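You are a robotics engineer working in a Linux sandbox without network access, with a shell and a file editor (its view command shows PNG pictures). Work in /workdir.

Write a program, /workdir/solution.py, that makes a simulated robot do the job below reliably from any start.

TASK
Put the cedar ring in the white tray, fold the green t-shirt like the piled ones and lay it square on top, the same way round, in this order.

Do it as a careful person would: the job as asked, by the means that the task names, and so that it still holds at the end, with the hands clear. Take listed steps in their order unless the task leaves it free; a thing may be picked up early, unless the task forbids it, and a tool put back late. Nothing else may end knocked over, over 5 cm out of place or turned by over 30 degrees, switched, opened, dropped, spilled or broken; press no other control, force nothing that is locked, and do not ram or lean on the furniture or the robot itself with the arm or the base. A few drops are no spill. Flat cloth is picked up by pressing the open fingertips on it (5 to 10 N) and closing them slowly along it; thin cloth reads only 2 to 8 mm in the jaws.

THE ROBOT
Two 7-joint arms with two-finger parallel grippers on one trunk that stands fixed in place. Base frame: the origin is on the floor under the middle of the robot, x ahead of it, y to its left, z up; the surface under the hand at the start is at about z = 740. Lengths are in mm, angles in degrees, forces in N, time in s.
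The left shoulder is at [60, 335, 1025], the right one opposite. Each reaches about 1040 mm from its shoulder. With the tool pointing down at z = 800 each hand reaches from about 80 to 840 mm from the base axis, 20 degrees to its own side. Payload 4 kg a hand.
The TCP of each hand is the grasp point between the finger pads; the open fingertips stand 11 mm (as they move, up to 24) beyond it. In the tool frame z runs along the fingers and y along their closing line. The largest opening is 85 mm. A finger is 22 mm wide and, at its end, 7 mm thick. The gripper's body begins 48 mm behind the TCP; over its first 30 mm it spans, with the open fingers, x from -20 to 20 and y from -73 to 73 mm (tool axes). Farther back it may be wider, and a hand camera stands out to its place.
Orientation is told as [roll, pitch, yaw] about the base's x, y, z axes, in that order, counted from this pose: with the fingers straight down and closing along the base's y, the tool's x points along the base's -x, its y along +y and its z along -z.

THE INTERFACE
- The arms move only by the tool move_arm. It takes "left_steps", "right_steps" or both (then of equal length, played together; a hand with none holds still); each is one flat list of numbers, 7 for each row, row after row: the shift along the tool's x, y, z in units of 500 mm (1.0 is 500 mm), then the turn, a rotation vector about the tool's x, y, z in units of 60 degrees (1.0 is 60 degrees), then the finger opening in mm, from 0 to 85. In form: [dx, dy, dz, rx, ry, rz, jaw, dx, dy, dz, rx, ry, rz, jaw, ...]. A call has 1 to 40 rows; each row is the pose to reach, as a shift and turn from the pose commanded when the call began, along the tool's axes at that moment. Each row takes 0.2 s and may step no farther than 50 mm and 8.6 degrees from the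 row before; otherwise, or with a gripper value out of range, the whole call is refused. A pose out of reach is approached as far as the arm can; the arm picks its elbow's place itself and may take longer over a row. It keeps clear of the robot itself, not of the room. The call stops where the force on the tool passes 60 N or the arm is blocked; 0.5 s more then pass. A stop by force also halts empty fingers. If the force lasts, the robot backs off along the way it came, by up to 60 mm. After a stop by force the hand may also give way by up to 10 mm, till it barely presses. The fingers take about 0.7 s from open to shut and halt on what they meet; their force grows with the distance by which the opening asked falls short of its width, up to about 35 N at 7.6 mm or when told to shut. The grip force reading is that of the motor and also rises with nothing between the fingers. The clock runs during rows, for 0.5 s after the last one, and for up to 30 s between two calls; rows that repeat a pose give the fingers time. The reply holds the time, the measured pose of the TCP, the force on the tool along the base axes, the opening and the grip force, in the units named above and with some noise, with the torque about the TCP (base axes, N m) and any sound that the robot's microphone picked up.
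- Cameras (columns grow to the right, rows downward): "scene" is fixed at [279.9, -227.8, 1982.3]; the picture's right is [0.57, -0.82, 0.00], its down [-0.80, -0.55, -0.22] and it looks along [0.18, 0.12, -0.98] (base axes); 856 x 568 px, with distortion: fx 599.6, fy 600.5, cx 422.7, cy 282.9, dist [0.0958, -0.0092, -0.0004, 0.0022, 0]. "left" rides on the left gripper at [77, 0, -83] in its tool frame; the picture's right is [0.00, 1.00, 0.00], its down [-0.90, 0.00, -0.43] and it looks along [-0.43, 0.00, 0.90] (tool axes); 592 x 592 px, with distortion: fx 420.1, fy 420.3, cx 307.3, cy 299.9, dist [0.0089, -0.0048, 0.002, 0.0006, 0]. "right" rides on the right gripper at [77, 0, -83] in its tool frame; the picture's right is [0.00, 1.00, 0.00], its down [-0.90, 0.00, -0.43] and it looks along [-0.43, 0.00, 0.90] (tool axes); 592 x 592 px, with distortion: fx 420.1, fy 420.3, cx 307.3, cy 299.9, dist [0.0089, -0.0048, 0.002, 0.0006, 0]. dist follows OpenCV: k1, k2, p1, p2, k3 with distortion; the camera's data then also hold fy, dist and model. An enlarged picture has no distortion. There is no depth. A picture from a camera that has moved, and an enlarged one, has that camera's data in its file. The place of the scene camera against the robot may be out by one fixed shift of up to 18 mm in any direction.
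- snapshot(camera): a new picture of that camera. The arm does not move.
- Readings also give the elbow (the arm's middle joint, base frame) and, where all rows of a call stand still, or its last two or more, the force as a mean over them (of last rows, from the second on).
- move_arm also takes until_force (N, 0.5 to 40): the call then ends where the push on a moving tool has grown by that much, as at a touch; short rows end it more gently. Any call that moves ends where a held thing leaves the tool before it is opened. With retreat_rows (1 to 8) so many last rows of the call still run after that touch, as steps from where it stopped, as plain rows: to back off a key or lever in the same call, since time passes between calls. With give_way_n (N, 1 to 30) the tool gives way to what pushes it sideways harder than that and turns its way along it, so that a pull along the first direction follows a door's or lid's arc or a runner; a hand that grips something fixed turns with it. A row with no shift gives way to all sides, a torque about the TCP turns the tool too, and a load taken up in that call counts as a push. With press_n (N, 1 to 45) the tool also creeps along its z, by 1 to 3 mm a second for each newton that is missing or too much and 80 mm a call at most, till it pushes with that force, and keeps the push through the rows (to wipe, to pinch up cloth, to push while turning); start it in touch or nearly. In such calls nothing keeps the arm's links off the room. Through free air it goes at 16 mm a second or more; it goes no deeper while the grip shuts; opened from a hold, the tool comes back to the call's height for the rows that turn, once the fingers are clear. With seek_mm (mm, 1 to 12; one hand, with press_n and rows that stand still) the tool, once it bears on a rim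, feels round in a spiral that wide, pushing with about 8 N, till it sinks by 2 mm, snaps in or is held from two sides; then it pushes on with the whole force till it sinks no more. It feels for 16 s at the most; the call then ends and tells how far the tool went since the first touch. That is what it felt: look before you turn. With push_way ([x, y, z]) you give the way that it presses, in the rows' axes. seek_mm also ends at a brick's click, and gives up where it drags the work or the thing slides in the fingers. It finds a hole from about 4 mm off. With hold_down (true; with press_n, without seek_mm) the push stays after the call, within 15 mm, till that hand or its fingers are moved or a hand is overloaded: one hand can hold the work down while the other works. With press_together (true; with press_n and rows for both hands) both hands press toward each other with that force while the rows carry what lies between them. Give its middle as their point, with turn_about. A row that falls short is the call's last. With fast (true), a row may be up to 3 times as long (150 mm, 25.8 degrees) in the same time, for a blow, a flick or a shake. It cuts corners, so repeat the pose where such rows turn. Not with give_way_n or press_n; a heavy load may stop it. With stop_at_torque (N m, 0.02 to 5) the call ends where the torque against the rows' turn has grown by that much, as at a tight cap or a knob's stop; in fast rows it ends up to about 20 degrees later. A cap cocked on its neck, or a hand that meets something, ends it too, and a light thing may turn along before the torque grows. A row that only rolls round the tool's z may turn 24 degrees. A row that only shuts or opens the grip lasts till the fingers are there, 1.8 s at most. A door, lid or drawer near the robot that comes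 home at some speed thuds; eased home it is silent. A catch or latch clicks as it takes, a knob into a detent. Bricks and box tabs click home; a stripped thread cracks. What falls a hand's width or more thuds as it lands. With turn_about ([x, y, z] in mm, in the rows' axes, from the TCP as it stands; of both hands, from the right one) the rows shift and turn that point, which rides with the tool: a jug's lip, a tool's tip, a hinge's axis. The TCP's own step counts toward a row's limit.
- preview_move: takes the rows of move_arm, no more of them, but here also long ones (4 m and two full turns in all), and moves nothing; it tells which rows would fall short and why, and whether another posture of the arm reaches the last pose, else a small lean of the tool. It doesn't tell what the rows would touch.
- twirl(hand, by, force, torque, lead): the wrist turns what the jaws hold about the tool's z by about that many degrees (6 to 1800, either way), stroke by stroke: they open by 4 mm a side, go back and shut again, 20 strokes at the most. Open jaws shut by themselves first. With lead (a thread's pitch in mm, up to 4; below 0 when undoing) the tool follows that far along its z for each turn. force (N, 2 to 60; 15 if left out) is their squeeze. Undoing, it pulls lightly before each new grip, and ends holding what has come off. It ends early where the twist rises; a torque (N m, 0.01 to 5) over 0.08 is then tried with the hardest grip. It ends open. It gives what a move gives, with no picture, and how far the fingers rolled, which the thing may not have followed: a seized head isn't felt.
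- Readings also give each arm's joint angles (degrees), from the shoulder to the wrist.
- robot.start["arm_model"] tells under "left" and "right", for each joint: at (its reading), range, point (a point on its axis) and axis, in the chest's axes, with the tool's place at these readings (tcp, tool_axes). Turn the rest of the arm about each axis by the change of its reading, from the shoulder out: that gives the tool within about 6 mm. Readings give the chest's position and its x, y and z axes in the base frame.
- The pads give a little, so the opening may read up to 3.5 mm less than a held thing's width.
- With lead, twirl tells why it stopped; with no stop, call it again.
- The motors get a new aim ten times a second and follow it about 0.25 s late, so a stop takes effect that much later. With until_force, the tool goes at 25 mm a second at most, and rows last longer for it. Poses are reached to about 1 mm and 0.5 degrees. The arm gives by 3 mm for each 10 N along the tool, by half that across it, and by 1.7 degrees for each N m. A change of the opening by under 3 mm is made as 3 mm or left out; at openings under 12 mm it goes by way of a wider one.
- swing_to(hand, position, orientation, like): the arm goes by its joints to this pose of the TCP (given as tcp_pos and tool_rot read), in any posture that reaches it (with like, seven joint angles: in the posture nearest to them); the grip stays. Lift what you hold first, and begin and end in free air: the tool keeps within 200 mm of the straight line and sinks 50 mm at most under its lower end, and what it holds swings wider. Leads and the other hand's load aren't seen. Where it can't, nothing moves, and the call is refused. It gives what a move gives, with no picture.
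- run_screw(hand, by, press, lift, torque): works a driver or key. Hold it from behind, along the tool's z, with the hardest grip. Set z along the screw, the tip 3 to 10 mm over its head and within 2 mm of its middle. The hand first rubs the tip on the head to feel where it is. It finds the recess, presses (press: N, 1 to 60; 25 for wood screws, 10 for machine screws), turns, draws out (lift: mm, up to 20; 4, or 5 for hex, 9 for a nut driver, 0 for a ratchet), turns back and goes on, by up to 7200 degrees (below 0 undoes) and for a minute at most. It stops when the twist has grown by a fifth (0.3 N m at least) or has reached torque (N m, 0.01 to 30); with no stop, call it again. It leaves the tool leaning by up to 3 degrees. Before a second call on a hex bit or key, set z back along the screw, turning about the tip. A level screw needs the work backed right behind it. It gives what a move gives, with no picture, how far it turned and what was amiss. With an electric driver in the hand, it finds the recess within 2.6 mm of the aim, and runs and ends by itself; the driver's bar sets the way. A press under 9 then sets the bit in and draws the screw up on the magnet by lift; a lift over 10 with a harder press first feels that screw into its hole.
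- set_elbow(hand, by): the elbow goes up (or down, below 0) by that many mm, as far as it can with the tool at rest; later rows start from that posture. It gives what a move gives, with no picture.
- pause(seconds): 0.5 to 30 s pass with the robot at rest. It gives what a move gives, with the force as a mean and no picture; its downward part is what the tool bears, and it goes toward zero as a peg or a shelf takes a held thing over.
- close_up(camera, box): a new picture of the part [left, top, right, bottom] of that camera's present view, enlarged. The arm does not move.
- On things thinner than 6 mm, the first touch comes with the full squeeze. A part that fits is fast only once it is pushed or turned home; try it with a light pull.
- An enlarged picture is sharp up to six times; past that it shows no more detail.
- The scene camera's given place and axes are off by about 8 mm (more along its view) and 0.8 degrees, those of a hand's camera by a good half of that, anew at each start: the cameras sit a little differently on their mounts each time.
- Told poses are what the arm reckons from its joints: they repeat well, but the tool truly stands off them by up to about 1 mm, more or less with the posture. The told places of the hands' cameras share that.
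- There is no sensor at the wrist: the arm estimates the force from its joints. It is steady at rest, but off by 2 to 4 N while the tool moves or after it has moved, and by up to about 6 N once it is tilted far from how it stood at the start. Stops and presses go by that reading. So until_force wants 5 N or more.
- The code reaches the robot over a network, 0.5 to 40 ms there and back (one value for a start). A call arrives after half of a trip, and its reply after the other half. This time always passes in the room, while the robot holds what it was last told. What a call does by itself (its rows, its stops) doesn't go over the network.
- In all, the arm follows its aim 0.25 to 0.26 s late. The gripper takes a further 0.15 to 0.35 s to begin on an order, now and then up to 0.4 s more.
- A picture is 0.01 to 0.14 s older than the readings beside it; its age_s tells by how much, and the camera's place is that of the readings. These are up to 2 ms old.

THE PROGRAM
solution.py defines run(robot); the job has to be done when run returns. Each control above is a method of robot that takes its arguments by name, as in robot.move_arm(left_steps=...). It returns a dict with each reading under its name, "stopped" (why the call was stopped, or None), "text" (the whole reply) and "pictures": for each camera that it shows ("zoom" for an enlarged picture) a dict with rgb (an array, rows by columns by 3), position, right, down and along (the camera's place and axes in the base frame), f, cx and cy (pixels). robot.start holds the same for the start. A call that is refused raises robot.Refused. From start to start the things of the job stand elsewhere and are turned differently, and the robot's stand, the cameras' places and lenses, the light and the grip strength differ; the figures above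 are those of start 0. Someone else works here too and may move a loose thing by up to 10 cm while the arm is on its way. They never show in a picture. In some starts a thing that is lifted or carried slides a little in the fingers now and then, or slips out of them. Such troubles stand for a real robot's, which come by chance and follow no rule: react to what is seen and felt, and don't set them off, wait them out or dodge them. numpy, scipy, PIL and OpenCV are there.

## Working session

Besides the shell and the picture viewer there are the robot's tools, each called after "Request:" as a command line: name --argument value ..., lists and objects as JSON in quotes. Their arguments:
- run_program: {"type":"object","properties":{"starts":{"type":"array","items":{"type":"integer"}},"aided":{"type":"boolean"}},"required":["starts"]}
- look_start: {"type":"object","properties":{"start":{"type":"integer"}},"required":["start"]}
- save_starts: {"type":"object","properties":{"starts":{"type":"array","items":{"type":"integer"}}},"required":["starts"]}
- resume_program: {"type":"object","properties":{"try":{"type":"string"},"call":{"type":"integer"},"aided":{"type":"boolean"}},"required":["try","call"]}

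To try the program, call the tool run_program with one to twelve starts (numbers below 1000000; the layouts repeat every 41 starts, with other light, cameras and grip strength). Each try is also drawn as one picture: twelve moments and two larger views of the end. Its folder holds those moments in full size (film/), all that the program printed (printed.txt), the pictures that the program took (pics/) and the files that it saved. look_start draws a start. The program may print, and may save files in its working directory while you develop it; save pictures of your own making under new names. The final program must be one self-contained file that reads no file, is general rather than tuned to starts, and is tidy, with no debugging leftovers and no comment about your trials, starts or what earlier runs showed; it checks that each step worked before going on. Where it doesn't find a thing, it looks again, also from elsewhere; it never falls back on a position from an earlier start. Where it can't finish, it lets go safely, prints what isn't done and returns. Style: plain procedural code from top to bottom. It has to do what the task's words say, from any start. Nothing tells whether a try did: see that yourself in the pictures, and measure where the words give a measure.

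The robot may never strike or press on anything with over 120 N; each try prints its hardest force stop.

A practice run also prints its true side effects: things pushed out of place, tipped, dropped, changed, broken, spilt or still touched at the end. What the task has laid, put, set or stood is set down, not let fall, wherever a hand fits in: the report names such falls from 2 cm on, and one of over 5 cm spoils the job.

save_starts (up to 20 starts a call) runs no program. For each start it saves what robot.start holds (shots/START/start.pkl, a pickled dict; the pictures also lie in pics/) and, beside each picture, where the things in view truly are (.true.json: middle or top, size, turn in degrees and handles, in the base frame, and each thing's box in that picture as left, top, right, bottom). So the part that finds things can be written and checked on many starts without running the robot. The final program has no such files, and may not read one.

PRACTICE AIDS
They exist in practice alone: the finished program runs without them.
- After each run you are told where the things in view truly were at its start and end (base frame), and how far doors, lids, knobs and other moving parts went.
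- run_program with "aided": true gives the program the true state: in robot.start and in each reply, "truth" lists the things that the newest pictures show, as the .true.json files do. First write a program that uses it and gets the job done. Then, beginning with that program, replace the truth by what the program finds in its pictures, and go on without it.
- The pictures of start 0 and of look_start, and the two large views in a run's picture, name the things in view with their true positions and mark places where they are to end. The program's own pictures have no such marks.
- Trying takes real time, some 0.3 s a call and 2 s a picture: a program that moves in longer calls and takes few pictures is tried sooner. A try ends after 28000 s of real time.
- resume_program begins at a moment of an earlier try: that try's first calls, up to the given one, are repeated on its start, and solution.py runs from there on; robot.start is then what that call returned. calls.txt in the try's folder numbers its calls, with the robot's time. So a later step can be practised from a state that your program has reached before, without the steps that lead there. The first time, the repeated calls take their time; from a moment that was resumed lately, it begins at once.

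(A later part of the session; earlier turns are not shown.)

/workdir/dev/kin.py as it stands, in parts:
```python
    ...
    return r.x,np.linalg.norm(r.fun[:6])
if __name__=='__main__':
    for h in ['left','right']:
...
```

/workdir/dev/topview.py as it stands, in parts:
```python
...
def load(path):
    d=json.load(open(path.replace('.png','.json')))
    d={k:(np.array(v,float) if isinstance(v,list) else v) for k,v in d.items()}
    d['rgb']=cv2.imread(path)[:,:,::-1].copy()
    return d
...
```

Request:
run_program --starts '[13,26,3,8]' --aided true

```text
start 13: the program ran to its end; ended at 37 s after 13 calls; force stops 0; side effects: none; picture: runs/005_start13/film.png
truly, at the start (base frame, mm): cedar ring middle [485.0, 455.0, 790.0], turned -81.0 degrees; tee tray top [717.0, -460.0, 744.0], turned -90.0 degrees; green t-shirt middle [568.0, 4.0, 772.0], its own corners (two of the hem, then the upper outer ends) [[489.0, 0.0, 741.0], [561.0, 9.0, 741.0], [617.0, -94.0, 741.0], [513.0, 81.0, 741.0]], the middle of its top edge [652.0, -18.0, 745.0], 20% lying open; folded orange t-shirt middle [486.0, 460.0, 771.0], turned -89.0 degrees; folded red t-shirt middle [485.0, 452.0, 750.0], turned -91.0 degrees; blue shorts middle [721.0, 430.0, 775.0], its own corners (two of the hem, then the upper outer ends) [[672.0, 446.0, 745.0], [714.0, 330.0, 745.0], [755.0, 379.0, 745.0], [752.0, 423.0, 745.0]], the middle of its top edge [815.0, 459.0, 749.0], 26% lying open; tub middle [717.0, 430.0, 777.0], turned -90.0 degrees
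truly, at the end (base frame, mm): cedar ring middle [485.0, 455.0, 790.0], turned -81.0 degrees; tee tray top [717.0, -460.0, 744.0], turned -90.0 degrees; green t-shirt middle [546.0, -63.0, 756.0], its own corners (two of the hem, then the upper outer ends) [[515.0, 127.0, 742.0], [610.0, -14.0, 757.0], [523.0, -297.0, 744.0], [631.0, 90.0, 741.0]], the middle of its top edge [497.0, -76.0, 742.0], 37% lying open; cedar block middle [445.0, -485.0, 779.0], turned -73.0 degrees; brush middle [520.0, -485.0, 784.0], turned -88.0 degrees; folded grey shorts middle [486.0, -482.0, 763.0], turned -89.0 degrees; folded black shorts middle [473.0, -492.0, 747.0], turned -91.0 degrees
, 90.0], 'F', [-0.4, 1.5, 1.2], 'jaw', 85.3, 0.0) ('r', [612.2, -79.0, 768.0], [-0.2, 0.4, -153.1], 'F', [0.0, 0.8, 6.9], 'jaw', 6.1, 11.5)
up t 19.2 wall 98 ('l', [335.2, 272.6, 1084.6], [-42.9, 80.2, 80.1], 'F', [2.1, 4.3, 2.4], 'jaw', 85.3, 0.1) ('r', [557.4, -95.0, 1333.7], [4.7, 60.2, -172.5], 'F', [1.3, 4.5, -1.9], 'jaw', 4.4, 31.9)
t: 19.2
left_tcp_pos: [335.2, 272.6, 1084.6]
left_tool_rot: [-42.9, 80.2, 80.1]
left_force: [2.1, 4.3, 2.4]
left_wrist_torque: [0.45, 0.09, -0.52]
left_opening: 85.3
left_grasp_force: 0.1
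left_joint angles: [-47.5, 18.7, 18.3, 145.0, -59.3, 96.7, 175.0]
left_elbow: [148.1, 434.8, 1423.0]
left hand out of reach, approached as far as the arm can: row 17 (row 17: joint 4, 7 at its end (1 is at the shoulder); short by 9.0 mm and 8.0 degrees)
right_tcp_pos: [557.4, -95.0, 1333.7]
right_tool_rot: [4.7, 60.2, -172.5]
right_force: [1.3, 4.5, -1.9]
right_wrist_torque: [-0.11, -0.06, -0.42]
right_opening: 4.4
right_grasp_force: 31.9
right_joint angles: [41.5, 1.4, -3.0, 81.0, 45.5, 55.3, -51.6]
right_elbow: [71.1, -327.9, 1444.9]
left joints allow a turn about the tool's z of: [0.0, -350.0]
right joints allow a turn about the tool's z of: [120.0, -220.0]
chest position: [-0.2, -0.1, 1024.8]
chest axes: [[1.0, 0.0, 0.0], [0.0, 1.0, 0.0], [0.0, 0.0, 1.0]]
  tee [[531.0, -97.0, 904.0], [629.0, -59.0, 1055.0], [580.0, -96.0, 1317.0], [659.0, -71.0, 916.0]] neck [581.0, -161.0, 1132.0] open 0.11 top 1357.0
shaken t 22.8 wall 117 ('l', [335.1, 272.5, 1084.5], [-42.8, 80.1, 80.2], 'F', [2.8, 4.1, 1.9], 'jaw', 85.3, 0.0) ('r', [557.1, -95.2, 1333.8], [4.7, 60.1, -172.5], 'F', [2.1, 3.0, -2.6], 'jaw', 4.4, 32.3)
  tee [[550.0, -71.0, 897.0], [636.0, -52.0, 1056.0], [580.0, -96.0, 1317.0], [651.0, -55.0, 913.0]] neck [579.0, -160.0, 1130.0] open 0.1 top 1357.0
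laid t 31.8 wall 159 ('l', [350.2, 349.8, 1099.4], [-0.1, 0.3, 89.8], 'F', [-0.3, 1.1, 1.4], 'jaw', 85.3, 0.0) ('r', [520.0, -279.5, 789.6], [0.0, 0.0, 179.9], 'F', [1.2, 3.4, -0.4], 'jaw', 4.4, 31.5)
view t 37.1 wall 173 ('l', [560.6, 1.9, 1199.8], [0.2, 25.5, 180.0], 'F', [0.9, 1.6, 0.0], 'jaw', 85.3, 0.0) ('r', [400.6, -400.3, 1099.9], [0.1, 0.0, -180.0], 'F', [1.3, 2.3, -1.6], 'jaw', 50.0, 0.1)
  tee [[515.0, 127.0, 742.0], [610.0, -14.0, 757.0], [523.0, -297.0, 744.0], [631.0, 90.0, 741.0]] neck [497.0, -76.0, 742.0] open 0.37 top 797.0
  tee [[515.0, 127.0, 742.0], [610.0, -14.0, 757.0], [523.0, -297.0, 744.0], [631.0, 90.0, 741.0]] neck [497.0, -76.0, 742.0] open 0.37 top 797.0

start 26: the program ran to its end; ended at 32 s after 13 calls; force stops 0; side effects: none; picture: runs/005_start26/film.png
truly, at the start (base frame, mm): cedar ring middle [485.0, 455.0, 790.0], turned -81.0 degrees; tee tray top [717.0, -460.0, 744.0], turned -90.0 degrees; green t-shirt middle [562.0, -14.0, 772.0], its own corners (two of the hem, then the upper outer ends) [[641.0, -10.0, 741.0], [569.0, -19.0, 741.0], [513.0, 84.0, 741.0], [617.0, -91.0, 741.0]], the middle of its top edge [478.0, 8.0, 745.0], 20% lying open; folded orange t-shirt middle [486.0, 460.0, 771.0], turned -89.0 degrees; folded red t-shirt middle [485.0, 452.0, 750.0], turned -91.0 degrees; blue shorts middle [721.0, 429.0, 775.0], its own corners (two of the hem, then the upper outer ends) [[672.0, 446.0, 745.0], [714.0, 330.0, 745.0], [755.0, 378.0, 745.0], [752.0, 423.0, 745.0]], the middle of its top edge [815.0, 459.0, 749.0], 26% lying open; tub middle [717.0, 430.0, 777.0], turned -90.0 degrees; cedar block middle [445.0, -485.0, 779.0], turned -73.0 degrees; brush middle [520.0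, -485.0, 784.0], turned -88.0 degrees; folded grey shorts middle [486.0, -482.0, 763.0], turned -89.0 degrees
truly, at the end (base frame, mm): cedar ring middle [485.0, 455.0, 790.0], turned -81.0 degrees; green t-shirt middle [521.0, -98.0, 756.0], its own corners (two of the hem, then the upper outer ends) [[518.0, -81.0, 746.0], [563.0, 120.0, 742.0], [507.0, 33.0, 760.0], [506.0, -246.0, 741.0]], the middle of its top edge [414.0, -115.0, 742.0], 45% lying open; cedar block middle [445.0, -485.0, 779.0], turned -73.0 degrees; brush middle [520.0, -485.0, 784.0], turned -88.0 degrees; folded grey shorts middle [486.0, -482.0, 763.0], turned -89.0 degrees; folded black shorts middle [473.0, -492.0, 747.0], turned -91.0 degrees
 'F', [-1.3, 1.5, 1.6], 'jaw', 85.1, 0.1) ('r', [611.0, -77.7, 771.1], [0.2, 0.3, -144.8], 'F', [-1.2, 1.4, 7.1], 'jaw', 3.7, 33.9)
up t 15.0 wall 70 ('l', [334.1, 271.2, 1084.6], [-45.2, 80.8, 78.2], 'F', [-0.4, 2.6, -1.6], 'jaw', 85.1, 0.0) ('r', [559.8, -98.8, 1336.6], [5.1, 60.0, -170.6], 'F', [0.6, 0.4, 1.2], 'jaw', 3.3, 33.9)
t: 15.0
left_tcp_pos: [334.1, 271.2, 1084.6]
left_tool_rot: [-45.2, 80.8, 78.2]
left_force: [-0.4, 2.6, -1.6]
left_wrist_torque: [-0.41, -0.07, 0.12]
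left_opening: 85.1
left_grasp_force: 0.0
left_joint angles: [-72.2, 19.8, -11.8, 145.1, -60.9, 87.4, 171.0]
left_elbow: [97.9, 465.9, 1420.9]
left hand out of reach, approached as far as the arm can: row 17 (row 17: joint 4 at its end (1 is at the shoulder); short by 7.0 mm and 7.0 degrees)
right_tcp_pos: [559.8, -98.8, 1336.6]
right_tool_rot: [5.1, 60.0, -170.6]
right_force: [0.6, 0.4, 1.2]
right_wrist_torque: [-0.1, 0.3, 0.02]
right_opening: 3.3
right_grasp_force: 33.9
right_joint angles: [32.0, 1.0, -10.7, 80.7, 43.1, 53.6, -48.1]
right_elbow: [68.1, -331.2, 1446.0]
left joints allow a turn about the tool's z of: [0.0, -340.0]
right joints allow a turn about the tool's z of: [120.0, -220.0]
chest position: [-0.0, 0.1, 1024.8]
chest axes: [[1.0, 0.0, 0.0], [0.0, 1.0, 0.0], [0.0, 0.0, 1.0]]
  tee [[586.0, -155.0, 1086.0], [616.0, -53.0, 919.0], [594.0, -109.0, 931.0], [604.0, -129.0, 1264.0]] neck [524.0, -110.0, 1126.0] open 0.11 top 1342.0
shaken t 18.6 wall 91 ('l', [334.4, 270.9, 1084.3], [-45.0, 80.7, 78.3], 'F', [0.4, 2.2, -2.5], 'jaw', 85.1, 0.1) ('r', [559.6, -98.3, 1336.1], [5.2, 60.0, -170.6], 'F', [0.0, 0.2, 1.0], 'jaw', 3.3, 34.3)
  tee [[581.0, -153.0, 1083.0], [618.0, -52.0, 915.0], [601.0, -106.0, 928.0], [602.0, -128.0, 1262.0]] neck [527.0, -109.0, 1124.0] open 0.11 top 1341.0
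laid t 27.0 wall 133 ('l', [350.1, 350.1, 1099.7], [-0.2, 0.3, 90.2], 'F', [-1.5, 1.1, 2.0], 'jaw', 85.1, 0.1) ('r', [519.0, -280.9, 790.6], [0.0, -0.1, 179.8], 'F', [-0.3, 0.8, 1.4], 'jaw', 3.3, 33.7)
view t 32.5 wall 144 ('l', [559.5, 0.3, 1198.2], [-0.2, 24.9, 179.7], 'F', [-0.7, 0.6, 1.0], 'jaw', 85.1, 0.1) ('r', [400.0, -399.9, 1100.2], [0.1, -0.1, 179.9], 'F', [-0.4, -0.1, 1.2], 'jaw', 50.0, 0.1)
  tee [[518.0, -81.0, 746.0], [563.0, 120.0, 742.0], [507.0, 33.0, 760.0], [506.0, -246.0, 741.0]] neck [414.0, -115.0, 742.0] open 0.45 top 786.0
  tee [[518.0, -81.0, 746.0], [563.0, 120.0, 742.0], [507.0, 33.0, 760.0], [506.0, -246.0, 741.0]] neck [414.0, -115.0, 742.0] open 0.45 top 786.0

start 3: the program ran to its end; ended at 26 s after 13 calls; force stops 0; side effects: none; picture: runs/005_start3/film.png
truly, at the start (base frame, mm): cedar ring middle [385.0, 555.0, 790.0], turned -81.0 degrees; tee tray top [617.0, -360.0, 744.0], turned -90.0 degrees; green t-shirt middle [468.0, 104.0, 772.0], its own corners (two of the hem, then the upper outer ends) [[389.0, 100.0, 741.0], [461.0, 109.0, 741.0], [517.0, 6.0, 741.0], [413.0, 181.0, 741.0]], the middle of its top edge [552.0, 82.0, 745.0], 20% lying open; blue shorts middle [621.0, 530.0, 775.0], its own corners (two of the hem, then the upper outer ends) [[572.0, 546.0, 745.0], [614.0, 430.0, 745.0], [655.0, 478.0, 745.0], [652.0, 523.0, 745.0]], the middle of its top edge [715.0, 559.0, 749.0], 26% lying open; folded orange t-shirt middle [386.0, 560.0, 771.0], turned -89.0 degrees; tub middle [617.0, 530.0, 777.0], turned -90.0 degrees; folded red t-shirt middle [385.0, 552.0, 750.0], turned -91.0 degrees; box leaflet middle [829.0, 345.0, 873.0], turned -90.0 degrees
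truly, at the end (base frame, mm): cedar ring middle [385.0, 555.0, 790.0], turned -81.0 degrees; tee tray top [617.0, -360.0, 744.0], turned -90.0 degrees; green t-shirt middle [486.0, 142.0, 775.0], its own corners (two of the hem, then the upper outer ends) [[401.0, 84.0, 742.0], [525.0, 139.0, 741.0], [532.0, 88.0, 760.0], [445.0, 199.0, 741.0]], the middle of its top edge [537.0, 111.0, 742.0], 17% lying open; folded orange t-shirt middle [386.0, 560.0, 771.0], turned -89.0 degrees; folded red t-shirt middle [385.0, 552.0, 750.0], turned -91.0 degrees; blue shorts middle [621.0, 530.0, 775.0], its own corners (two of the hem, then the upper outer ends) [[572.0, 546.0, 745.0], [614.0, 430.0, 745.0], [655.0, 478.0, 745.0], [652.0, 523.0, 745.0]], the middle of its top edge [715.0, 559.0, 749.0], 26% lying open; tub middle [617.0, 530.0, 777.0], turned -90.0 degrees
.9, 358.7, 1091.5], [-0.2, 0.1, 72.4], 'F', [0.6, 1.5, 1.0], 'jaw', 85.2, 0.1) ('r', [511.2, 21.6, 768.4], [-0.2, 0.4, -153.1], 'F', [-1.0, 2.1, 7.1], 'jaw', 7.6, 5.7)
up t 18.2 wall 95 ('l', [375.0, 358.0, 1090.7], [-0.8, 1.0, 72.9], 'F', [1.5, 2.0, 1.9], 'jaw', 85.2, 0.1) ('r', [507.0, 19.5, 992.3], [1.3, 4.6, -154.6], 'F', [-0.3, -1.2, -1.2], 'jaw', 6.4, 2.8)
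t: 18.2
left_tcp_pos: [375.0, 358.0, 1090.7]
left_tool_rot: [-0.8, 1.0, 72.9]
left_force: [1.5, 2.0, 1.9]
left_wrist_torque: [-0.36, 0.12, 0.01]
left_opening: 85.2
left_grasp_force: 0.1
left_joint angles: [46.7, 54.8, 132.0, 99.2, -43.6, 117.6, -175.2]
left_elbow: [308.9, 88.9, 1262.9]
left hand out of reach, approached as far as the arm can: row 6 (row 6: joint 6, 7 at its end (1 is at the shoulder); short by 7.0 mm and 6.0 degrees)
right_tcp_pos: [507.0, 19.5, 992.3]
right_tool_rot: [1.3, 4.6, -154.6]
right_force: [-0.3, -1.2, -1.2]
right_wrist_torque: [0.25, 0.01, 0.0]
right_opening: 6.4
right_grasp_force: 2.8
right_joint angles: [53.4, 35.6, 26.7, 69.3, -14.0, 73.9, -3.0]
right_elbow: [213.0, -135.1, 1365.0]
left joints allow a turn about the tool's z of: [360.0, 0.0]
right joints allow a turn about the tool's z of: [150.0, -210.0]
chest position: [-0.1, -0.1, 1024.8]
chest axes: [[1.0, 0.0, 0.0], [0.0, 1.0, 0.0001], [0.0, -0.0001, 1.0]]
  tee [[389.0, 99.0, 742.0], [479.0, 84.0, 741.0], [509.0, 18.0, 965.0], [413.0, 181.0, 741.0]] neck [548.0, 32.0, 753.0] open 0.2 top 993.0
shaken t 21.0 wall 110 ('l', [375.0, 358.0, 1090.7], [-0.8, 1.0, 72.9], 'F', [1.0, 2.1, 0.4], 'jaw', 85.2, 0.0) ('r', [507.2, 20.0, 992.3], [1.1, 4.8, -154.6], 'F', [-1.3, 2.0, -0.2], 'jaw', 6.4, 2.1)
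  tee [[389.0, 98.0, 742.0], [483.0, 79.0, 742.0], [510.0, 19.0, 965.0], [413.0, 181.0, 741.0]] neck [552.0, 33.0, 753.0] open 0.21 top 992.0
laid t 23.6 wall 124 ('l', [373.0, 358.5, 1090.6], [-0.8, 1.0, 73.4], 'F', [0.1, 0.3, -0.1], 'jaw', 85.2, 0.0) ('r', [471.7, 132.1, 1135.6], [1.1, 5.0, -154.6], 'F', [-0.7, 1.6, -1.1], 'jaw', 4.4, 22.2)
view t 26.1 wall 137 ('l', [373.0, 358.5, 1090.7], [-0.8, 1.0, 73.4], 'F', [-0.1, 0.4, -0.2], 'jaw', 85.2, 0.1) ('r', [459.8, 101.4, 1133.0], [1.0, 5.0, -154.6], 'F', [-1.2, -0.2, 1.1], 'jaw', 50.0, 0.1)
  tee [[401.0, 84.0, 742.0], [525.0, 139.0, 741.0], [532.0, 88.0, 760.0], [445.0, 199.0, 741.0]] neck [537.0, 111.0, 742.0] open 0.17 top 841.0
  tee [[401.0, 84.0, 742.0], [525.0, 139.0, 741.0], [532.0, 88.0, 760.0], [445.0, 199.0, 741.0]] neck [537.0, 111.0, 742.0] open 0.17 top 841.0

start 8: the program ran to its end; ended at 30 s after 13 calls; force stops 0; side effects: none; picture: runs/005_start8/film.png
truly, at the start (base frame, mm): cedar ring middle [535.0, 605.0, 790.0], turned -81.0 degrees; tee tray top [767.0, -310.0, 744.0], turned -90.0 degrees; green t-shirt middle [612.0, 136.0, 772.0], its own corners (two of the hem, then the upper outer ends) [[691.0, 140.0, 741.0], [619.0, 131.0, 741.0], [563.0, 234.0, 741.0], [667.0, 59.0, 741.0]], the middle of its top edge [528.0, 158.0, 745.0], 20% lying open; folded orange t-shirt middle [536.0, 610.0, 771.0], turned -89.0 degrees; folded red t-shirt middle [535.0, 602.0, 750.0], turned -91.0 degrees; cedar block middle [495.0, -335.0, 779.0], turned -73.0 degrees; brush middle [570.0, -335.0, 784.0], turned -88.0 degrees; folded grey shorts middle [536.0, -332.0, 763.0], turned -89.0 degrees; folded black shorts middle [523.0, -342.0, 747.0], turned -91.0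 degrees
truly, at the end (base frame, mm): cedar ring middle [535.0, 605.0, 790.0], turned -81.0 degrees; tee tray top [767.0, -310.0, 744.0], turned -90.0 degrees; green t-shirt middle [632.0, 107.0, 762.0], its own corners (two of the hem, then the upper outer ends) [[699.0, 150.0, 742.0], [625.0, 138.0, 741.0], [545.0, 215.0, 741.0], [685.0, 48.0, 741.0]], the middle of its top edge [573.0, 110.0, 744.0], 26% lying open; candelabra leaflet middle [979.0, -125.0, 873.0], turned -90.0 degrees; brush middle [570.0, -335.0, 784.0], turned -88.0 degrees; white tray middle [767.0, -310.0, 765.0], turned -90.0 degrees; folded grey shorts middle [536.0, -332.0, 763.0], turned -89.0 degrees; folded black shorts middle [523.0, -342.0, 747.0], turned -91.0 degrees; cedar block middle [495.0, -335.0, 779.0], turned -73.0 degrees; folded orange t-shirt middle [536.0, 610.0, 771.0], turned -89.0 degrees; folded red t-shirt middle [535.0, 602.0, 750.0], turned -91.0 degrees
5, 353.0, 1090.4], [-0.1, -0.2, 71.6], 'F', [0.8, -1.3, 1.0], 'jaw', 85.1, 0.0) ('r', [659.9, 74.1, 773.5], [-0.1, 0.9, -144.3], 'F', [0.0, 2.3, 6.9], 'jaw', 6.1, 9.0)
up t 17.8 wall 88 ('l', [378.7, 353.0, 1090.4], [-0.1, -0.2, 71.6], 'F', [0.5, -1.2, 1.0], 'jaw', 85.1, 0.1) ('r', [657.9, 71.0, 876.9], [0.2, 0.5, -144.4], 'F', [1.0, -0.4, -1.7], 'jaw', 5.3, 4.9)
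t: 17.8
left_tcp_pos: [378.7, 353.0, 1090.4]
left_tool_rot: [-0.1, -0.2, 71.6]
left_force: [0.5, -1.2, 1.0]
left_wrist_torque: [0.24, 0.01, -0.02]
left_opening: 85.1
left_grasp_force: 0.1
left_joint angles: [48.0, 55.7, 132.1, 98.7, -43.8, 117.4, -175.4]
left_elbow: [306.2, 81.0, 1258.1]
right_tcp_pos: [657.9, 71.0, 876.9]
right_tool_rot: [0.2, 0.5, -144.4]
right_force: [1.0, -0.4, -1.7]
right_wrist_torque: [0.15, 0.16, -0.09]
right_opening: 5.3
right_grasp_force: 4.9
right_joint angles: [33.9, 76.5, 5.0, 1.6, -4.8, 101.3, 1.9]
right_elbow: [403.0, -106.1, 1121.8]
right hand out of reach, approached as far as the arm can: row 3 (row 3: joint 4 at its end (1 is at the shoulder); short by 11.0 mm and 0.0 degrees)
left joints allow a turn about the tool's z of: [360.0, 0.0]
right joints allow a turn about the tool's z of: [180.0, -170.0]
chest position: [0.0, -0.2, 1024.8]
chest axes: [[1.0, 0.0, 0.0], [0.0, 1.0, 0.0], [0.0, 0.0, 1.0]]
  tee [[697.0, 149.0, 742.0], [622.0, 136.0, 741.0], [553.0, 224.0, 741.0], [675.0, 49.0, 792.0]] neck [561.0, 125.0, 749.0] open 0.21 top 868.0
shaken t 24.7 wall 129 ('l', [378.7, 352.9, 1090.4], [-0.1, -0.2, 71.6], 'F', [0.6, -1.3, 1.0], 'jaw', 85.1, 0.0) ('r', [657.5, 71.0, 876.8], [0.2, 0.5, -144.4], 'F', [-0.5, 0.7, -0.7], 'jaw', 5.3, 4.6)
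  tee [[698.0, 150.0, 742.0], [625.0, 138.0, 741.0], [546.0, 217.0, 741.0], [672.0, 55.0, 793.0]] neck [573.0, 110.0, 742.0] open 0.21 top 869.0
laid t 27.1 wall 142 ('l', [376.6, 353.4, 1090.5], [-0.1, -0.2, 72.1], 'F', [0.8, -1.2, 1.1], 'jaw', 85.1, 0.1) ('r', [654.6, 75.6, 885.7], [-0.1, 0.9, -144.4], 'F', [2.5, -0.4, -1.0], 'jaw', 5.3, 4.8)
view t 30.1 wall 153 ('l', [376.6, 353.3, 1090.5], [-0.1, -0.1, 72.1], 'F', [0.6, -1.0, 1.0], 'jaw', 85.1, 0.1) ('r', [639.9, 52.6, 900.6], [-0.2, 0.9, -144.4], 'F', [1.5, 1.5, -1.1], 'jaw', 50.2, 0.0)
  tee [[699.0, 150.0, 742.0], [625.0, 138.0, 741.0], [545.0, 215.0, 741.0], [685.0, 48.0, 741.0]] neck [573.0, 110.0, 744.0] open 0.26 top 808.0
  tee [[699.0, 150.0, 742.0], [625.0, 138.0, 741.0], [545.0, 215.0, 741.0], [685.0, 48.0, 741.0]] neck [573.0, 110.0, 744.0] open 0.26 top 808.0
```

```bash
cd /workdir; cat > dev/mont.py <<'E'
import sys,cv2,numpy as np,glob
def mont(files,out,cols=3,w=None,labels=None):
    ims=[cv2.imread(f) if isinstance(f,str) else f for f in files]
    w=w or ims[0].shape[1]
    ims=[cv2.resize(i,(w,int(i.shape[0]*w/i.shape[1])),interpolation=cv2.INTER_AREA) for i in ims]
    h=max(i.shape[0] for i in ims)
    ims=[cv2.copyMakeBorder(i,0,h-i.shape[0],0,0,0) for i in ims]
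    for k,(i,f) in enumerate(zip(ims,files)):
        l=labels[k] if labels else (f.replace('runs/','').replace('/pics','').replace('.png','').replace('start','s') if isinstance(f,str) else str(k))
        cv2.putText(i,l,(3,12),0,0.42,(0,0,0),3); cv2.putText(i,l,(3,12),0,0.42,(0,255,255),1)
    while len(ims)%cols: ims.append(np.zeros_like(ims[0]))
    cv2.imwrite(out,np.vstack([np.hstack(ims[r:r+cols]) for r in range(0,len(ims),cols)]))
if __name__=='__main__':
    mont(sys.argv[3:],'/workdir/dev/t.png',int(sys.argv[1]),int(sys.argv[2]))
E
python3 dev/mont.py 3 500 $(ls runs/005_start13/pics/*_left.png | tail -3) $(ls runs/005_start26/pics/*_left.png | tail -3); grep -h -E "^(above|touch|shut)" runs/005_*/printed.txt | sed -E "s/\('l'.*\('r'//" 
```

```text
above t 5.6 wall 7 , [611.1, -79.7, 769.3], [-0.1, 0.3, -153.1], 'F', [1.1, 0.0, 1.2], 'jaw', 45.2, 0.1)
touch t 6.9 wall 16 , [612.3, -79.1, 766.2], [-0.2, 0.4, -153.1], 'F', [-0.4, 0.6, 3.7], 'jaw', 45.2, 0.1)
shut t 15.2 wall 74 , [612.2, -79.0, 768.0], [-0.2, 0.4, -153.1], 'F', [0.0, 0.8, 6.9], 'jaw', 6.1, 11.5)
above t 5.4 wall 8 , [611.2, -78.1, 771.3], [-0.1, 0.3, -144.7], 'F', [-0.7, -0.9, 6.2], 'jaw', 45.1, 0.2)
touch t 6.5 wall 18 , [612.3, -77.9, 772.3], [-0.2, 0.5, -144.7], 'F', [-1.4, -1.1, 6.0], 'jaw', 45.1, 0.3)
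shut t 10.9 wall 46 , [611.0, -77.7, 771.1], [0.2, 0.3, -144.8], 'F', [-1.2, 1.4, 7.1], 'jaw', 3.7, 33.9)
above t 5.8 wall 8 , [510.8, 20.3, 768.5], [0.2, 0.3, -153.4], 'F', [0.2, -1.9, 0.1], 'jaw', 45.2, 0.1)
touch t 7.0 wall 16 , [510.9, 20.7, 766.9], [0.1, 0.3, -153.3], 'F', [1.1, -1.0, 2.2], 'jaw', 45.2, 0.3)
shut t 16.5 wall 83 , [511.2, 21.6, 768.4], [-0.2, 0.4, -153.1], 'F', [-1.0, 2.1, 7.1], 'jaw', 7.6, 5.7)
above t 5.9 wall 10 , [658.7, 72.4, 772.5], [0.0, 0.3, -144.2], 'F', [0.9, 0.2, 6.4], 'jaw', 45.6, 1.0)
touch t 7.0 wall 18 , [659.5, 72.7, 773.6], [-0.2, 0.4, -144.1], 'F', [-0.5, 0.9, 3.4], 'jaw', 45.2, 0.5)
shut t 15.3 wall 71 , [659.9, 74.1, 773.5], [-0.1, 0.9, -144.3], 'F', [0.0, 2.3, 6.9], 'jaw', 6.1, 9.0)
```

View /workdir/dev/t.png

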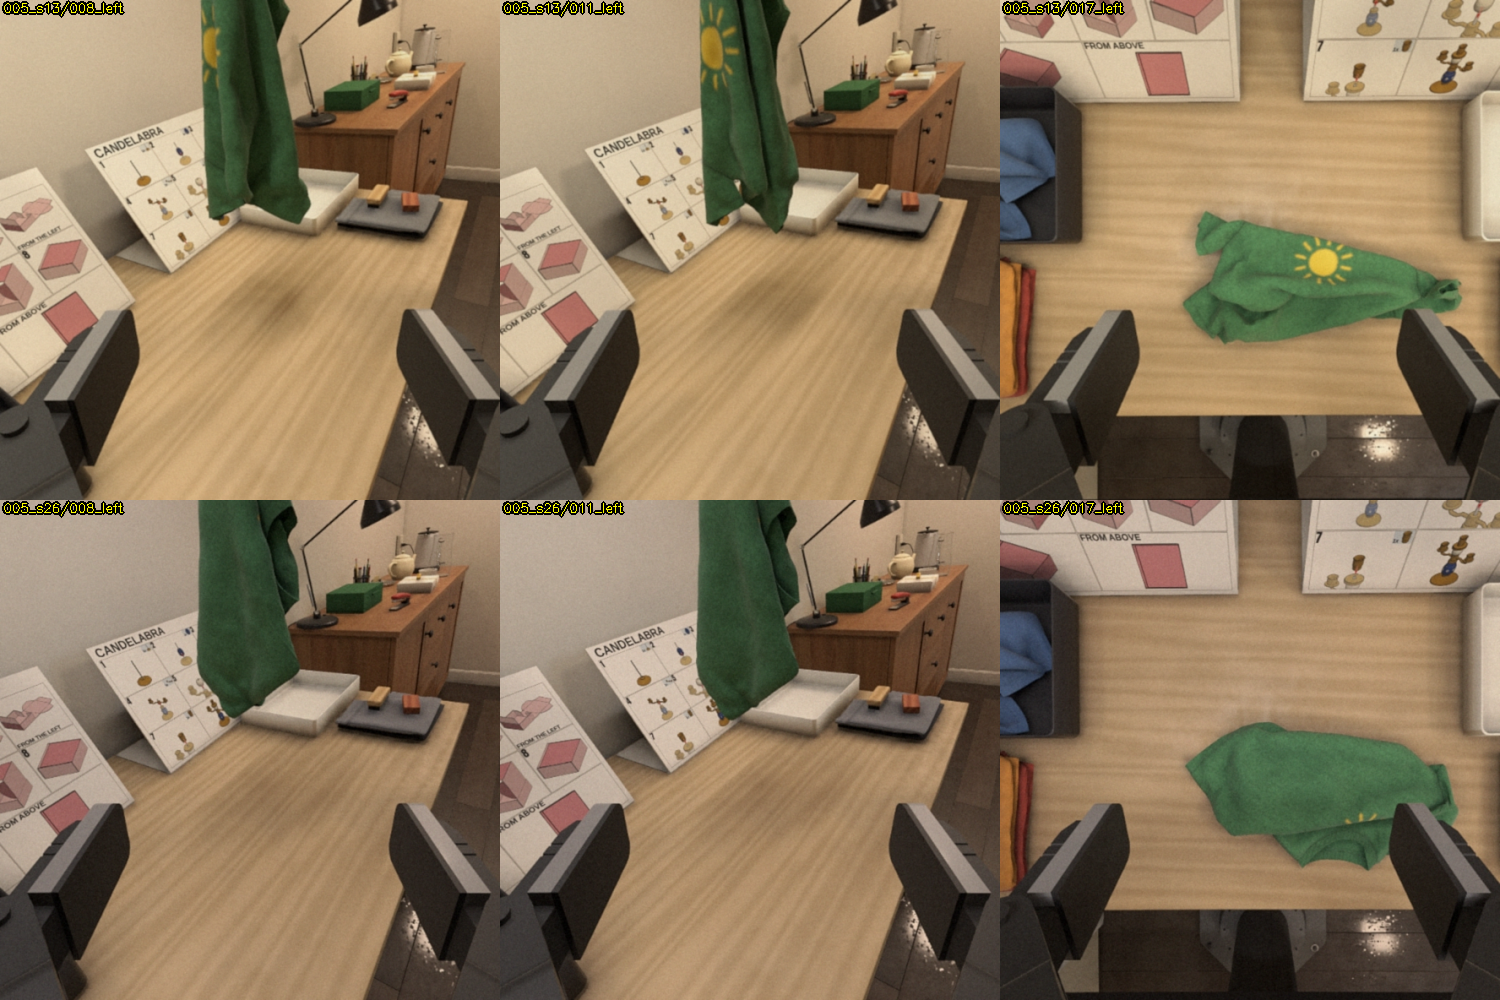

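```bash
cd /workdir; cat > dev/lib.py <<'E'
import time
import numpy as np
import cv2
from scipy.spatial.transform import Rotation as Rot

HANDS = ("left", "right")
SIDE = {"left": 1.0, "right": -1.0}
DOWN = np.diag([-1.0, 1.0, -1.0])
UPPER_ARM, FOREARM, HAND_LENGTH, REACH = 420.8, 314.4, 309.5, 712.0
TABLE = 740.0
S = {}
T0 = time.time()


def log(*a):
    with open("log.txt", "a") as f:
        print("[%5.1f %4.0f]" % (S.get("t", 0), time.time() - T0), *[np.round(x, 1).tolist() if isinstance(x, (np.ndarray, float)) else x for x in a], file=f)


def unit(v):
    return np.asarray(v, float) / (np.linalg.norm(v) + 1e-9)


def heading(v):
    return np.degrees(np.arctan2(v[1], v[0]))


def way(angle):
    return np.array([np.cos(np.radians(angle)), np.sin(np.radians(angle))])


def shoulder(hand):
    return np.array([60.0, 335.0 * SIDE[hand], 1025.0])


def tool_axes(yaw, lean):
    tip = Rot.from_rotvec([lean[1], -lean[0], 0.0], degrees=True)
    return (tip * Rot.from_euler("z", yaw, degrees=True)).as_matrix() @ DOWN


def posture(hand, p, R):
    """Bearing, shoulder, elbow and wrist angles of the elbow-up arm, and the wrist's distance."""
    d = p - HAND_LENGTH * R[:, 2] - shoulder(hand)
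    far = np.linalg.norm(d)
    span = min(far, UPPER_ARM + FOREARM - 1)
    elbow = 180 - np.degrees(np.arccos(np.clip((UPPER_ARM ** 2 + FOREARM ** 2 - span ** 2) / (2 * UPPER_ARM * FOREARM), -1, 1)))
    upper = np.degrees(np.arccos(d[2] / far) - np.arccos(np.clip((UPPER_ARM ** 2 + span ** 2 - FOREARM ** 2) / (2 * UPPER_ARM * span), -1, 1)))
    slope = np.radians(upper + elbow)
    forearm = np.r_[np.sin(slope) * unit(d[:2]), np.cos(slope)]
    return heading(d), upper, elbow, np.degrees(np.arccos(np.clip(forearm @ R[:, 2], -1, 1))), far


def in_reach(hand, p, R):
    *_, wrist, far = posture(hand, p, R)
    return far <= REACH and wrist <= 110


def pose(hand, p, yaw=None, lean=None, jaw=None):
    """x, y, z, yaw, lean along x and y, jaw."""
    q = S[hand].copy()
    if p is not None:
        q[:3] = p
    if yaw is not None:
        q[3] = yaw
    if lean is not None:
        q[4:6] = lean
    if jaw is not None:
        q[6] = jaw
    return q


def reachable(hand, q):
    """The pose, leaned away from the shoulder as far as the arm needs."""
    out = unit((q[:3] - shoulder(hand))[:2])
    q = q.copy()
    for _ in range(180):
        if in_reach(hand, q[:3], tool_axes(q[3], q[4:6])):
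            break
        q[4:6] += 0.5 * out
    return q


def note(reply):
    S["last"] = reply
    S["t"] = reply.get("t", 0)
    for h in HANDS:
        R = Rot.from_euler("xyz", reply[h + "_tool_rot"], degrees=True).as_matrix() @ DOWN
        p = np.array(reply[h + "_tcp_pos"], float)
        lean = unit(R[:2, 2]) * np.degrees(np.arccos(np.clip(-R[2, 2], -1, 1)))
        flat = tool_axes(0.0, lean).T @ R
        out = heading(p - shoulder(h))
        centre = S[h][3] if h in S else out + 180 - SIDE[h] * reply[h + "_joint angles"][6]
        yaw = (-heading(flat[:2, 0]) - centre + 180) % 360 - 180 + centre
        S[h] = np.r_[p, yaw, lean, S[h][6] if h in S else (85.0 if reply[h + "_opening"] > 80 else reply[h + "_opening"] if reply[h + "_grasp_force"] < 1 else 0.0)]
    for k in reply:
        if "out of reach" in k:
            log("!!", k, reply[k], [reply[h + "_joint angles"] for h in HANDS])
    if reply["stopped"]:
        log("stopped:", reply["stopped"])
    return reply


def begin(robot):
    S["robot"] = robot
    note(robot.start)


def row(hand, q):
    now = S[hand]
    R0 = tool_axes(now[3], now[4:6])
    turn = Rot.from_matrix(R0.T @ tool_axes(q[3], q[4:6])).as_rotvec(degrees=True)
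    return [float(v) for v in np.r_[R0.T @ (q[:3] - now[:3]) / 500.0, turn / 60.0, np.clip(q[6], 0, 85)]]


def leg_rows(now, aim, step, turn, least, slow_jaw):
    """Rows from the poses now to the poses aim, for all hands together."""
    n = max([least] + [int(np.ceil(np.linalg.norm(aim[h][:3] - now[h][:3]) / step - 1e-6)) for h in aim])
    while True:
        rows = {h: [now[h]] + [reachable(h, now[h] + (aim[h] - now[h]) * k / n) for k in range(1, n + 1)] for h in aim}
        worst = max(np.degrees(Rot.from_matrix(tool_axes(a[3], a[4:6]).T @ tool_axes(b[3], b[4:6])).magnitude()) for h in aim for a, b in zip(rows[h], rows[h][1:]))
        if worst <= turn or n > 150:
            break
        n += 1
    for h in aim:
        for q in rows[h][1:]:
            q[6] = q[6] if slow_jaw else aim[h][6]
    return {h: rows[h][1:] for h in aim}


def go(*legs, step=45.0, turn=8.0, **options):
    """Each leg: {hand: dict(p=, yaw=, lean=, jaw=)}, with step, rows and slow_jaw if wanted."""
    hands = [h for h in HANDS if any(h in leg for leg in legs)]
    now = {h: S[h].copy() for h in hands}
    path = {h: [] for h in hands}
    for leg in legs:
        aim = {h: now[h].copy() for h in hands}
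        for h in hands:
            for key, part in (("p", slice(0, 3)), ("yaw", 3), ("lean", slice(4, 6)), ("jaw", 6)):
                if key in leg.get(h, {}):
                    aim[h][part] = leg[h][key]
            aim[h][:3] += leg.get(h, {}).get("by", 0.0) * np.ones(3) if np.isscalar(leg.get(h, {}).get("by", 0.0)) else np.array(leg[h]["by"], float)
        rows = leg_rows(now, aim, leg.get("step", step), turn, leg.get("rows", 1), leg.get("slow_jaw", False))
        for h in hands:
            path[h] += rows[h]
            now[h] = rows[h][-1]
    n = len(path[hands[0]])
    for i in range(0, n, 40):
        steps = {h + "_steps": [v for q in path[h][i:i + 40] for v in row(h, q)] for h in hands}
        for h in hands:
            S[h][[3, 6]] = path[h][min(i + 39, n - 1)][[3, 6]]
        reply = note(S["robot"].move_arm(**steps, **options))
        if reply["stopped"]:
            break
    return reply


def swing(hand, p, yaw, lean=(0.0, 0.0)):
    q = reachable(hand, np.r_[p, yaw, lean, S[hand][6]])
    R = tool_axes(q[3], q[4:6])
    out, upper, elbow, wrist, _ = posture(hand, q[:3], R)
    like = [-SIDE[hand] * out, upper, 0.0, elbow, 0.0, wrist, SIDE[hand] * (180 + out - yaw)]
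    angles = Rot.from_matrix(R @ DOWN.T).as_euler("xyz", degrees=True)
    reply = S["robot"].swing_to(hand=hand, position=[float(v) for v in q[:3]], orientation=[float(v) for v in angles], like=[float(v) for v in like])
    S[hand][3] = yaw
    note(reply)
    log("swing", hand, np.array(like), reply[hand + "_joint angles"])
    return reply


def brief(tag):
    r = S["last"]
    log(tag, *[x for h in HANDS for x in ("|" + h[0], S[h][:6], "F", r[h + "_force"], "jaw", r[h + "_opening"], r[h + "_grasp_force"], "ey", r[h + "_elbow"][1])])


def truth(r, name):
    for x in r.get("truth", []):
        if x["name"] == name:
            return x


def tee(r):
    g = truth(r, "green t-shirt")
    if g:
        log("  tee", np.array(g["own_corners"]).astype(int), "neck", g["neck"], "open", g["lies_open"], "top", g["top_z"])
    return g


def look(cam):
    r = S["robot"].snapshot(camera=cam)
    return r["pictures"][cam], tee(r)


def tip_len(jaw):
    return 24.0 - 13.0 * (jaw / 85.0) ** 2


def grip_pose(hand, xy, closing, z=TABLE):
    """Yaw and lean for fingers that close along the heading closing, or as near to it as the reach allows."""
    p = np.r_[xy, z + 22.0]
    out = heading(p - shoulder(hand))
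    wanted = (closing + 90 - out - 90) % 180 + 90 + out
    for share in np.linspace(0, 1, 7):
        yaw = wanted + share * (out + 180 - wanted)
        for lean in np.arange(0, 12 + 30 * share, 2.0):
            if in_reach(hand, p + [0, 0, 10], tool_axes(yaw, -lean * way(yaw))):
                return yaw, -lean * way(yaw)
    return None


def pinch(targets, jaw=45.0, z=TABLE, press=7.0, rows=6, mode="press"):
    """targets: {hand: (xy, closing heading)}"""
    aims = {}
    for h, (xy, closing) in targets.items():
        yaw, lean = grip_pose(h, xy, closing, z)
        aims[h] = (np.r_[xy, z], yaw, lean)
    def at(h, j, up):
        tip, yaw, lean = aims[h]
        R = tool_axes(yaw, lean)
        return dict(p=tip - tip_len(j) * R[:, 2] + [0, 0, up + 11 * abs(R[2, 0])], yaw=yaw, lean=lean, jaw=j)
    go({h: at(h, jaw, 120) for h in aims}, {h: at(h, jaw, 12) for h in aims})
    brief("above")
    if mode == "press":
        for h in aims:
            go({h: dict(by=[0, 0, -20])}, step=4, until_force=5)
            brief("touch")
            go({h: {}}, {h: dict(jaw=0), "rows": rows, "slow_jaw": True}, {h: {}, "rows": 2}, press_n=press)
            brief("shut")
    else:
        go({**{h: at(h, jaw, press) for h in aims}, "step": 5}, {**{h: {} for h in aims}, "rows": 2})
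        brief("touch")
        go(*[{h: at(h, j, press) for h in aims} for j in np.linspace(jaw, 0, rows + 1)[1:]], {**{h: {} for h in aims}, "rows": 2})
        brief("shut")


def green(rgb):
    f = cv2.GaussianBlur(rgb, (0, 0), 1.0).astype(np.float32)
    return (f[..., 1] > 1.12 * f[..., 0] + 2) & (f[..., 1] > 1.08 * f[..., 2] + 2)


def project(pic, P):
    d = P - pic["position"]
    z = d @ pic["along"]
    x, y = d @ pic["right"] / z, d @ pic["down"] / z
    k1, k2, p1, p2, k3 = pic["dist"] if pic.get("dist") is not None else np.zeros(5)
    r2 = x * x + y * y
    g = 1 + k1 * r2 + k2 * r2 * r2 + k3 * r2 ** 3
    return np.stack([pic["cx"] + pic["f"] * (x * g + 2 * p1 * x * y + p2 * (r2 + 2 * x * x)), pic["cy"] + pic.get("fy", pic["f"]) * (y * g + p1 * (r2 + 2 * y * y) + 2 * p2 * x * y)], -1)
E
cat > dev/e3.py <<'E'

def view(o):
    go({"right": dict(p=[380, -380, 1100], yaw=180, lean=[0, 0], jaw=85), "left": dict(p=o + [560, 0, 1270], yaw=180, lean=[25, 0], jaw=85)})
    return look("left")


def two(o, a, b, c, mode, press):
    if a[1] < b[1]:
        a, b = b, a
    d = unit(a - b)
    go({"left": dict(p=[*a, 1000], lean=[0, 0]), "right": dict(p=[*(b - [0, 100]), 1000], lean=[0, 0])})
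    pinch({"left": (a + 12 * unit(c - a), heading(c - a)), "right": (b + 12 * unit(c - b), heading(c - b))}, mode=mode, press=press)
    gap = np.linalg.norm(a - b) - 20
    m = o + [480, 0, 1200]
    go({h: dict(by=[0, 0, 100]) for h in HANDS}, {h: dict(p=m + [0, SIDE[h] * gap / 2, 0], yaw=180, lean=[20, 0]) for h in HANDS})
    brief("up")
    go({h: dict(by=[0, SIDE[h] * 150, 0]) for h in HANDS}, step=10, until_force=5)
    brief("taut")
    log("gap", np.linalg.norm(S["left"][:3] - S["right"][:3]))
    look("scene")
    half = np.linalg.norm(S["left"][:3] - S["right"][:3]) / 2 - 6
    def both(x, z, **k):
        return {h: dict(p=o + [x, SIDE[h] * half, z], **k) for h in HANDS}
    go(both(300, 1180), both(300, 1000), both(400, 860), both(780, 790, lean=[20, 0]), both(780, 772), step=40)
    brief("laid")
    go({**{h: dict(jaw=40) for h in HANDS}, "rows": 3}, {h: dict(by=[0, 0, 150]) for h in HANDS})


def run(robot):
    begin(robot)
    g = tee(robot.start)
    o = np.array(truth(robot.start, "tee tray")["top"]) - [717, -460, 744]
    c = np.array(g["centre"][:2]); oc = np.array(g["own_corners"])[:, :2]
    swing("right", [380, -380, 1100], 180); swing("left", [380, 330, 1100], 180)
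    k = 2 if oc[2][1] < oc[3][1] else 3
    tip = oc[k]
    d = unit(tip - c)
    mode, press = ("pos", 0.0) if o[0] >= 0 else ("pos", 2.0)
    pinch({"right": (tip - 15 * d, heading(d))}, mode=mode, press=press)
    go({"right": dict(by=[0, 0, 200])}, {"right": dict(p=o + [520, 100, 1230], yaw=180)}, {"right": dict(p=o + [520, 50, 1050])}, {"right": dict(p=o + [520, -230, 780], lean=[0, 0])})
    brief("laid")
    go({"right": dict(jaw=50), "rows": 3}, {"right": dict(by=[0, 0, 150])})
    pic, g = view(o)
    oc = np.array(g["own_corners"])[:, :2]
    two(o, oc[2], oc[3], np.array(g["centre"][:2]), mode, press)
    pic, g = view(o)
    oc = np.array(g["own_corners"])[:, :2]
    two(o, oc[0], oc[1], np.array(g["centre"][:2]), mode, press)
    pic, g = view(o)
E
cat dev/lib.py dev/e3.py > solution.py; python3 - <<'E'
import pickle
for s in range(40):
    st=pickle.load(open(f'/workdir/shots/{s}/start.pkl','rb'))
    if s<12 or abs(st['left_joint angles'][2])>100: print(s,st['left_joint angles'],st['right_joint angles'],st['left_elbow'])
E
```

```text
0 [1.8, 30.6, -34.0, 73.4, 16.7, 80.9, 145.3] [-41.8, 18.1, -77.0, 89.9, 17.6, 86.0, 144.5] [270.9, 329.9, 1389.0]
1 [-33.4, 26.6, -83.1, 84.2, 26.4, 92.1, 132.2] [-4.9, 19.2, -43.6, 81.3, 13.2, 84.7, 141.7] [205.9, 439.9, 1403.9]
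2 [-1.1, 16.5, -34.8, 83.6, 9.4, 82.9, 146.2] [3.4, 17.5, -33.4, 71.8, 9.6, 93.4, 145.0] [176.0, 338.9, 1429.0]
3 [19.3, 19.4, 39.3, 84.3, -12.3, 80.6, -159.7] [39.0, 15.0, -4.3, 75.4, 1.2, 89.5, 136.8] [197.9, 289.1, 1420.0]
4 [33.7, 22.9, 69.2, 85.6, -21.4, 86.1, -144.7] [39.0, 13.6, -2.3, 75.8, 0.4, 90.6, 138.7] [206.0, 244.0, 1409.8]
5 [-42.4, 17.2, -56.4, 94.1, 14.9, 76.5, 163.7] [42.0, 14.5, 0.5, 74.3, -0.1, 91.2, 138.5] [143.0, 417.0, 1428.1]
6 [6.5, 20.6, -31.9, 82.0, 11.0, 80.4, 141.5] [-48.3, 22.3, -89.2, 88.2, 22.4, 91.2, 139.7] [205.1, 319.9, 1419.9]
7 [122.6, -39.6, 72.1, 84.6, 39.0, 105.5, 136.8] [40.1, 13.2, -0.6, 74.6, 0.1, 92.1, 139.3] [210.1, 546.9, 1352.9]
8 [35.4, 23.9, 59.6, 85.7, -20.7, 82.1, -155.2] [6.5, 19.2, -31.7, 74.3, 10.0, 89.2, 143.0] [207.9, 235.0, 1407.0]
9 [-11.9, 8.8, -35.4, 83.3, 5.1, 89.5, 156.8] [-7.6, 30.3, -45.1, 75.5, 21.1, 82.6, 143.9] [118.0, 348.9, 1440.9]
10 [128.3, -42.9, 72.3, 85.0, 42.4, 105.6, 132.0] [11.5, 19.8, -27.3, 69.3, 9.0, 92.9, 143.1] [242.9, 545.9, 1336.9]
11 [-0.8, 10.8, -26.8, 81.2, 4.8, 89.1, 154.3] [-11.3, 17.4, -46.1, 88.0, 12.6, 79.9, 144.4] [136.0, 337.0, 1439.1]
```

Request:
run_program --starts '[13,3,8]' --aided true

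```text
start 13: the program ran to its end; ended at 105 s after 31 calls; force stops 0; side effects: none; picture: runs/006_start13/film.png
truly, at the start (base frame, mm): cedar ring middle [485.0, 455.0, 790.0], turned -81.0 degrees; tee tray top [717.0, -460.0, 744.0], turned -90.0 degrees; green t-shirt middle [568.0, 4.0, 772.0], its own corners (two of the hem, then the upper outer ends) [[489.0, 0.0, 741.0], [561.0, 9.0, 741.0], [617.0, -94.0, 741.0], [513.0, 81.0, 741.0]], the middle of its top edge [652.0, -18.0, 745.0], 20% lying open; folded orange t-shirt middle [486.0, 460.0, 771.0], turned -89.0 degrees; folded red t-shirt middle [485.0, 452.0, 750.0], turned -91.0 degrees; blue shorts middle [721.0, 430.0, 775.0], its own corners (two of the hem, then the upper outer ends) [[672.0, 446.0, 745.0], [714.0, 330.0, 745.0], [755.0, 379.0, 745.0], [752.0, 423.0, 745.0]], the middle of its top edge [815.0, 459.0, 749.0], 26% lying open; tub middle [717.0, 430.0, 777.0], turned -90.0 degrees
truly, at the end (base frame, mm): cedar ring middle [485.0, 455.0, 790.0], turned -81.0 degrees; tee tray top [717.0, -460.0, 744.0], turned -90.0 degrees; green t-shirt middle [607.0, -2.0, 744.0], its own corners (two of the hem, then the upper outer ends) [[769.0, 158.0, 762.0], [762.0, -142.0, 752.0], [519.0, -239.0, 750.0], [510.0, 194.0, 750.0]], the middle of its top edge [411.0, -11.0, 742.0], 89% lying open; cedar block middle [445.0, -485.0, 779.0], turned -73.0 degrees; brush middle [520.0, -485.0, 784.0], turned -88.0 degrees; folded grey shorts middle [486.0, -482.0, 763.0], turned -89.0 degrees; folded black shorts middle [473.0, -492.0, 747.0], turned -91.0 degrees

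start 3: the program ran to its end; ended at 103 s after 31 calls; force stops 0; side effects: kid tee on the floor; picture: runs/006_start3/film.png
truly, at the start (base frame, mm): cedar ring middle [385.0, 555.0, 790.0], turned -81.0 degrees; tee tray top [617.0, -360.0, 744.0], turned -90.0 degrees; green t-shirt middle [468.0, 104.0, 772.0], its own corners (two of the hem, then the upper outer ends) [[389.0, 100.0, 741.0], [461.0, 109.0, 741.0], [517.0, 6.0, 741.0], [413.0, 181.0, 741.0]], the middle of its top edge [552.0, 82.0, 745.0], 20% lying open; blue shorts middle [621.0, 530.0, 775.0], its own corners (two of the hem, then the upper outer ends) [[572.0, 546.0, 745.0], [614.0, 430.0, 745.0], [655.0, 478.0, 745.0], [652.0, 523.0, 745.0]], the middle of its top edge [715.0, 559.0, 749.0], 26% lying open; folded orange t-shirt middle [386.0, 560.0, 771.0], turned -89.0 degrees; tub middle [617.0, 530.0, 777.0], turned -90.0 degrees; folded red t-shirt middle [385.0, 552.0, 750.0], turned -91.0 degrees; box leaflet middle [829.0, 345.0, 873.0], turned -90.0 degrees
truly, at the end (base frame, mm): cedar ring middle [385.0, 555.0, 790.0], turned -81.0 degrees; tee tray top [617.0, -360.0, 744.0], turned -90.0 degrees; brush middle [420.0, -385.0, 784.0], turned -88.0 degrees; cedar block middle [345.0, -385.0, 779.0], turned -73.0 degrees; folded grey shorts middle [386.0, -382.0, 763.0], turned -89.0 degrees; folded black shorts middle [373.0, -392.0, 747.0], turned -91.0 degrees; white tray middle [617.0, -360.0, 765.0], turned -90.0 degrees

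start 8: the program ran to its end; ended at 104 s after 31 calls; force stops 0; side effects: none; picture: runs/006_start8/film.png
truly, at the start (base frame, mm): cedar ring middle [535.0, 605.0, 790.0], turned -81.0 degrees; tee tray top [767.0, -310.0, 744.0], turned -90.0 degrees; green t-shirt middle [612.0, 136.0, 772.0], its own corners (two of the hem, then the upper outer ends) [[691.0, 140.0, 741.0], [619.0, 131.0, 741.0], [563.0, 234.0, 741.0], [667.0, 59.0, 741.0]], the middle of its top edge [528.0, 158.0, 745.0], 20% lying open; folded orange t-shirt middle [536.0, 610.0, 771.0], turned -89.0 degrees; folded red t-shirt middle [535.0, 602.0, 750.0], turned -91.0 degrees; cedar block middle [495.0, -335.0, 779.0], turned -73.0 degrees; brush middle [570.0, -335.0, 784.0], turned -88.0 degrees; folded grey shorts middle [536.0, -332.0, 763.0], turned -89.0 degrees; folded black shorts middle [523.0, -342.0, 747.0], turned -91.0 degrees
truly, at the end (base frame, mm): cedar ring middle [535.0, 605.0, 790.0], turned -81.0 degrees; tee tray top [767.0, -310.0, 744.0], turned -90.0 degrees; green t-shirt middle [781.0, 109.0, 752.0], its own corners (two of the hem, then the upper outer ends) [[834.0, 29.0, 752.0], [825.0, 290.0, 746.0], [875.0, 226.0, 760.0], [581.0, 27.0, 754.0]], the middle of its top edge [830.0, 25.0, 775.0], 36% lying open; cedar block middle [495.0, -335.0, 779.0], turned -73.0 degrees; brush middle [570.0, -335.0, 784.0], turned -88.0 degrees; folded grey shorts middle [536.0, -332.0, 763.0], turned -89.0 degrees; folded black shorts middle [523.0, -342.0, 747.0], turned -91.0 degrees
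```

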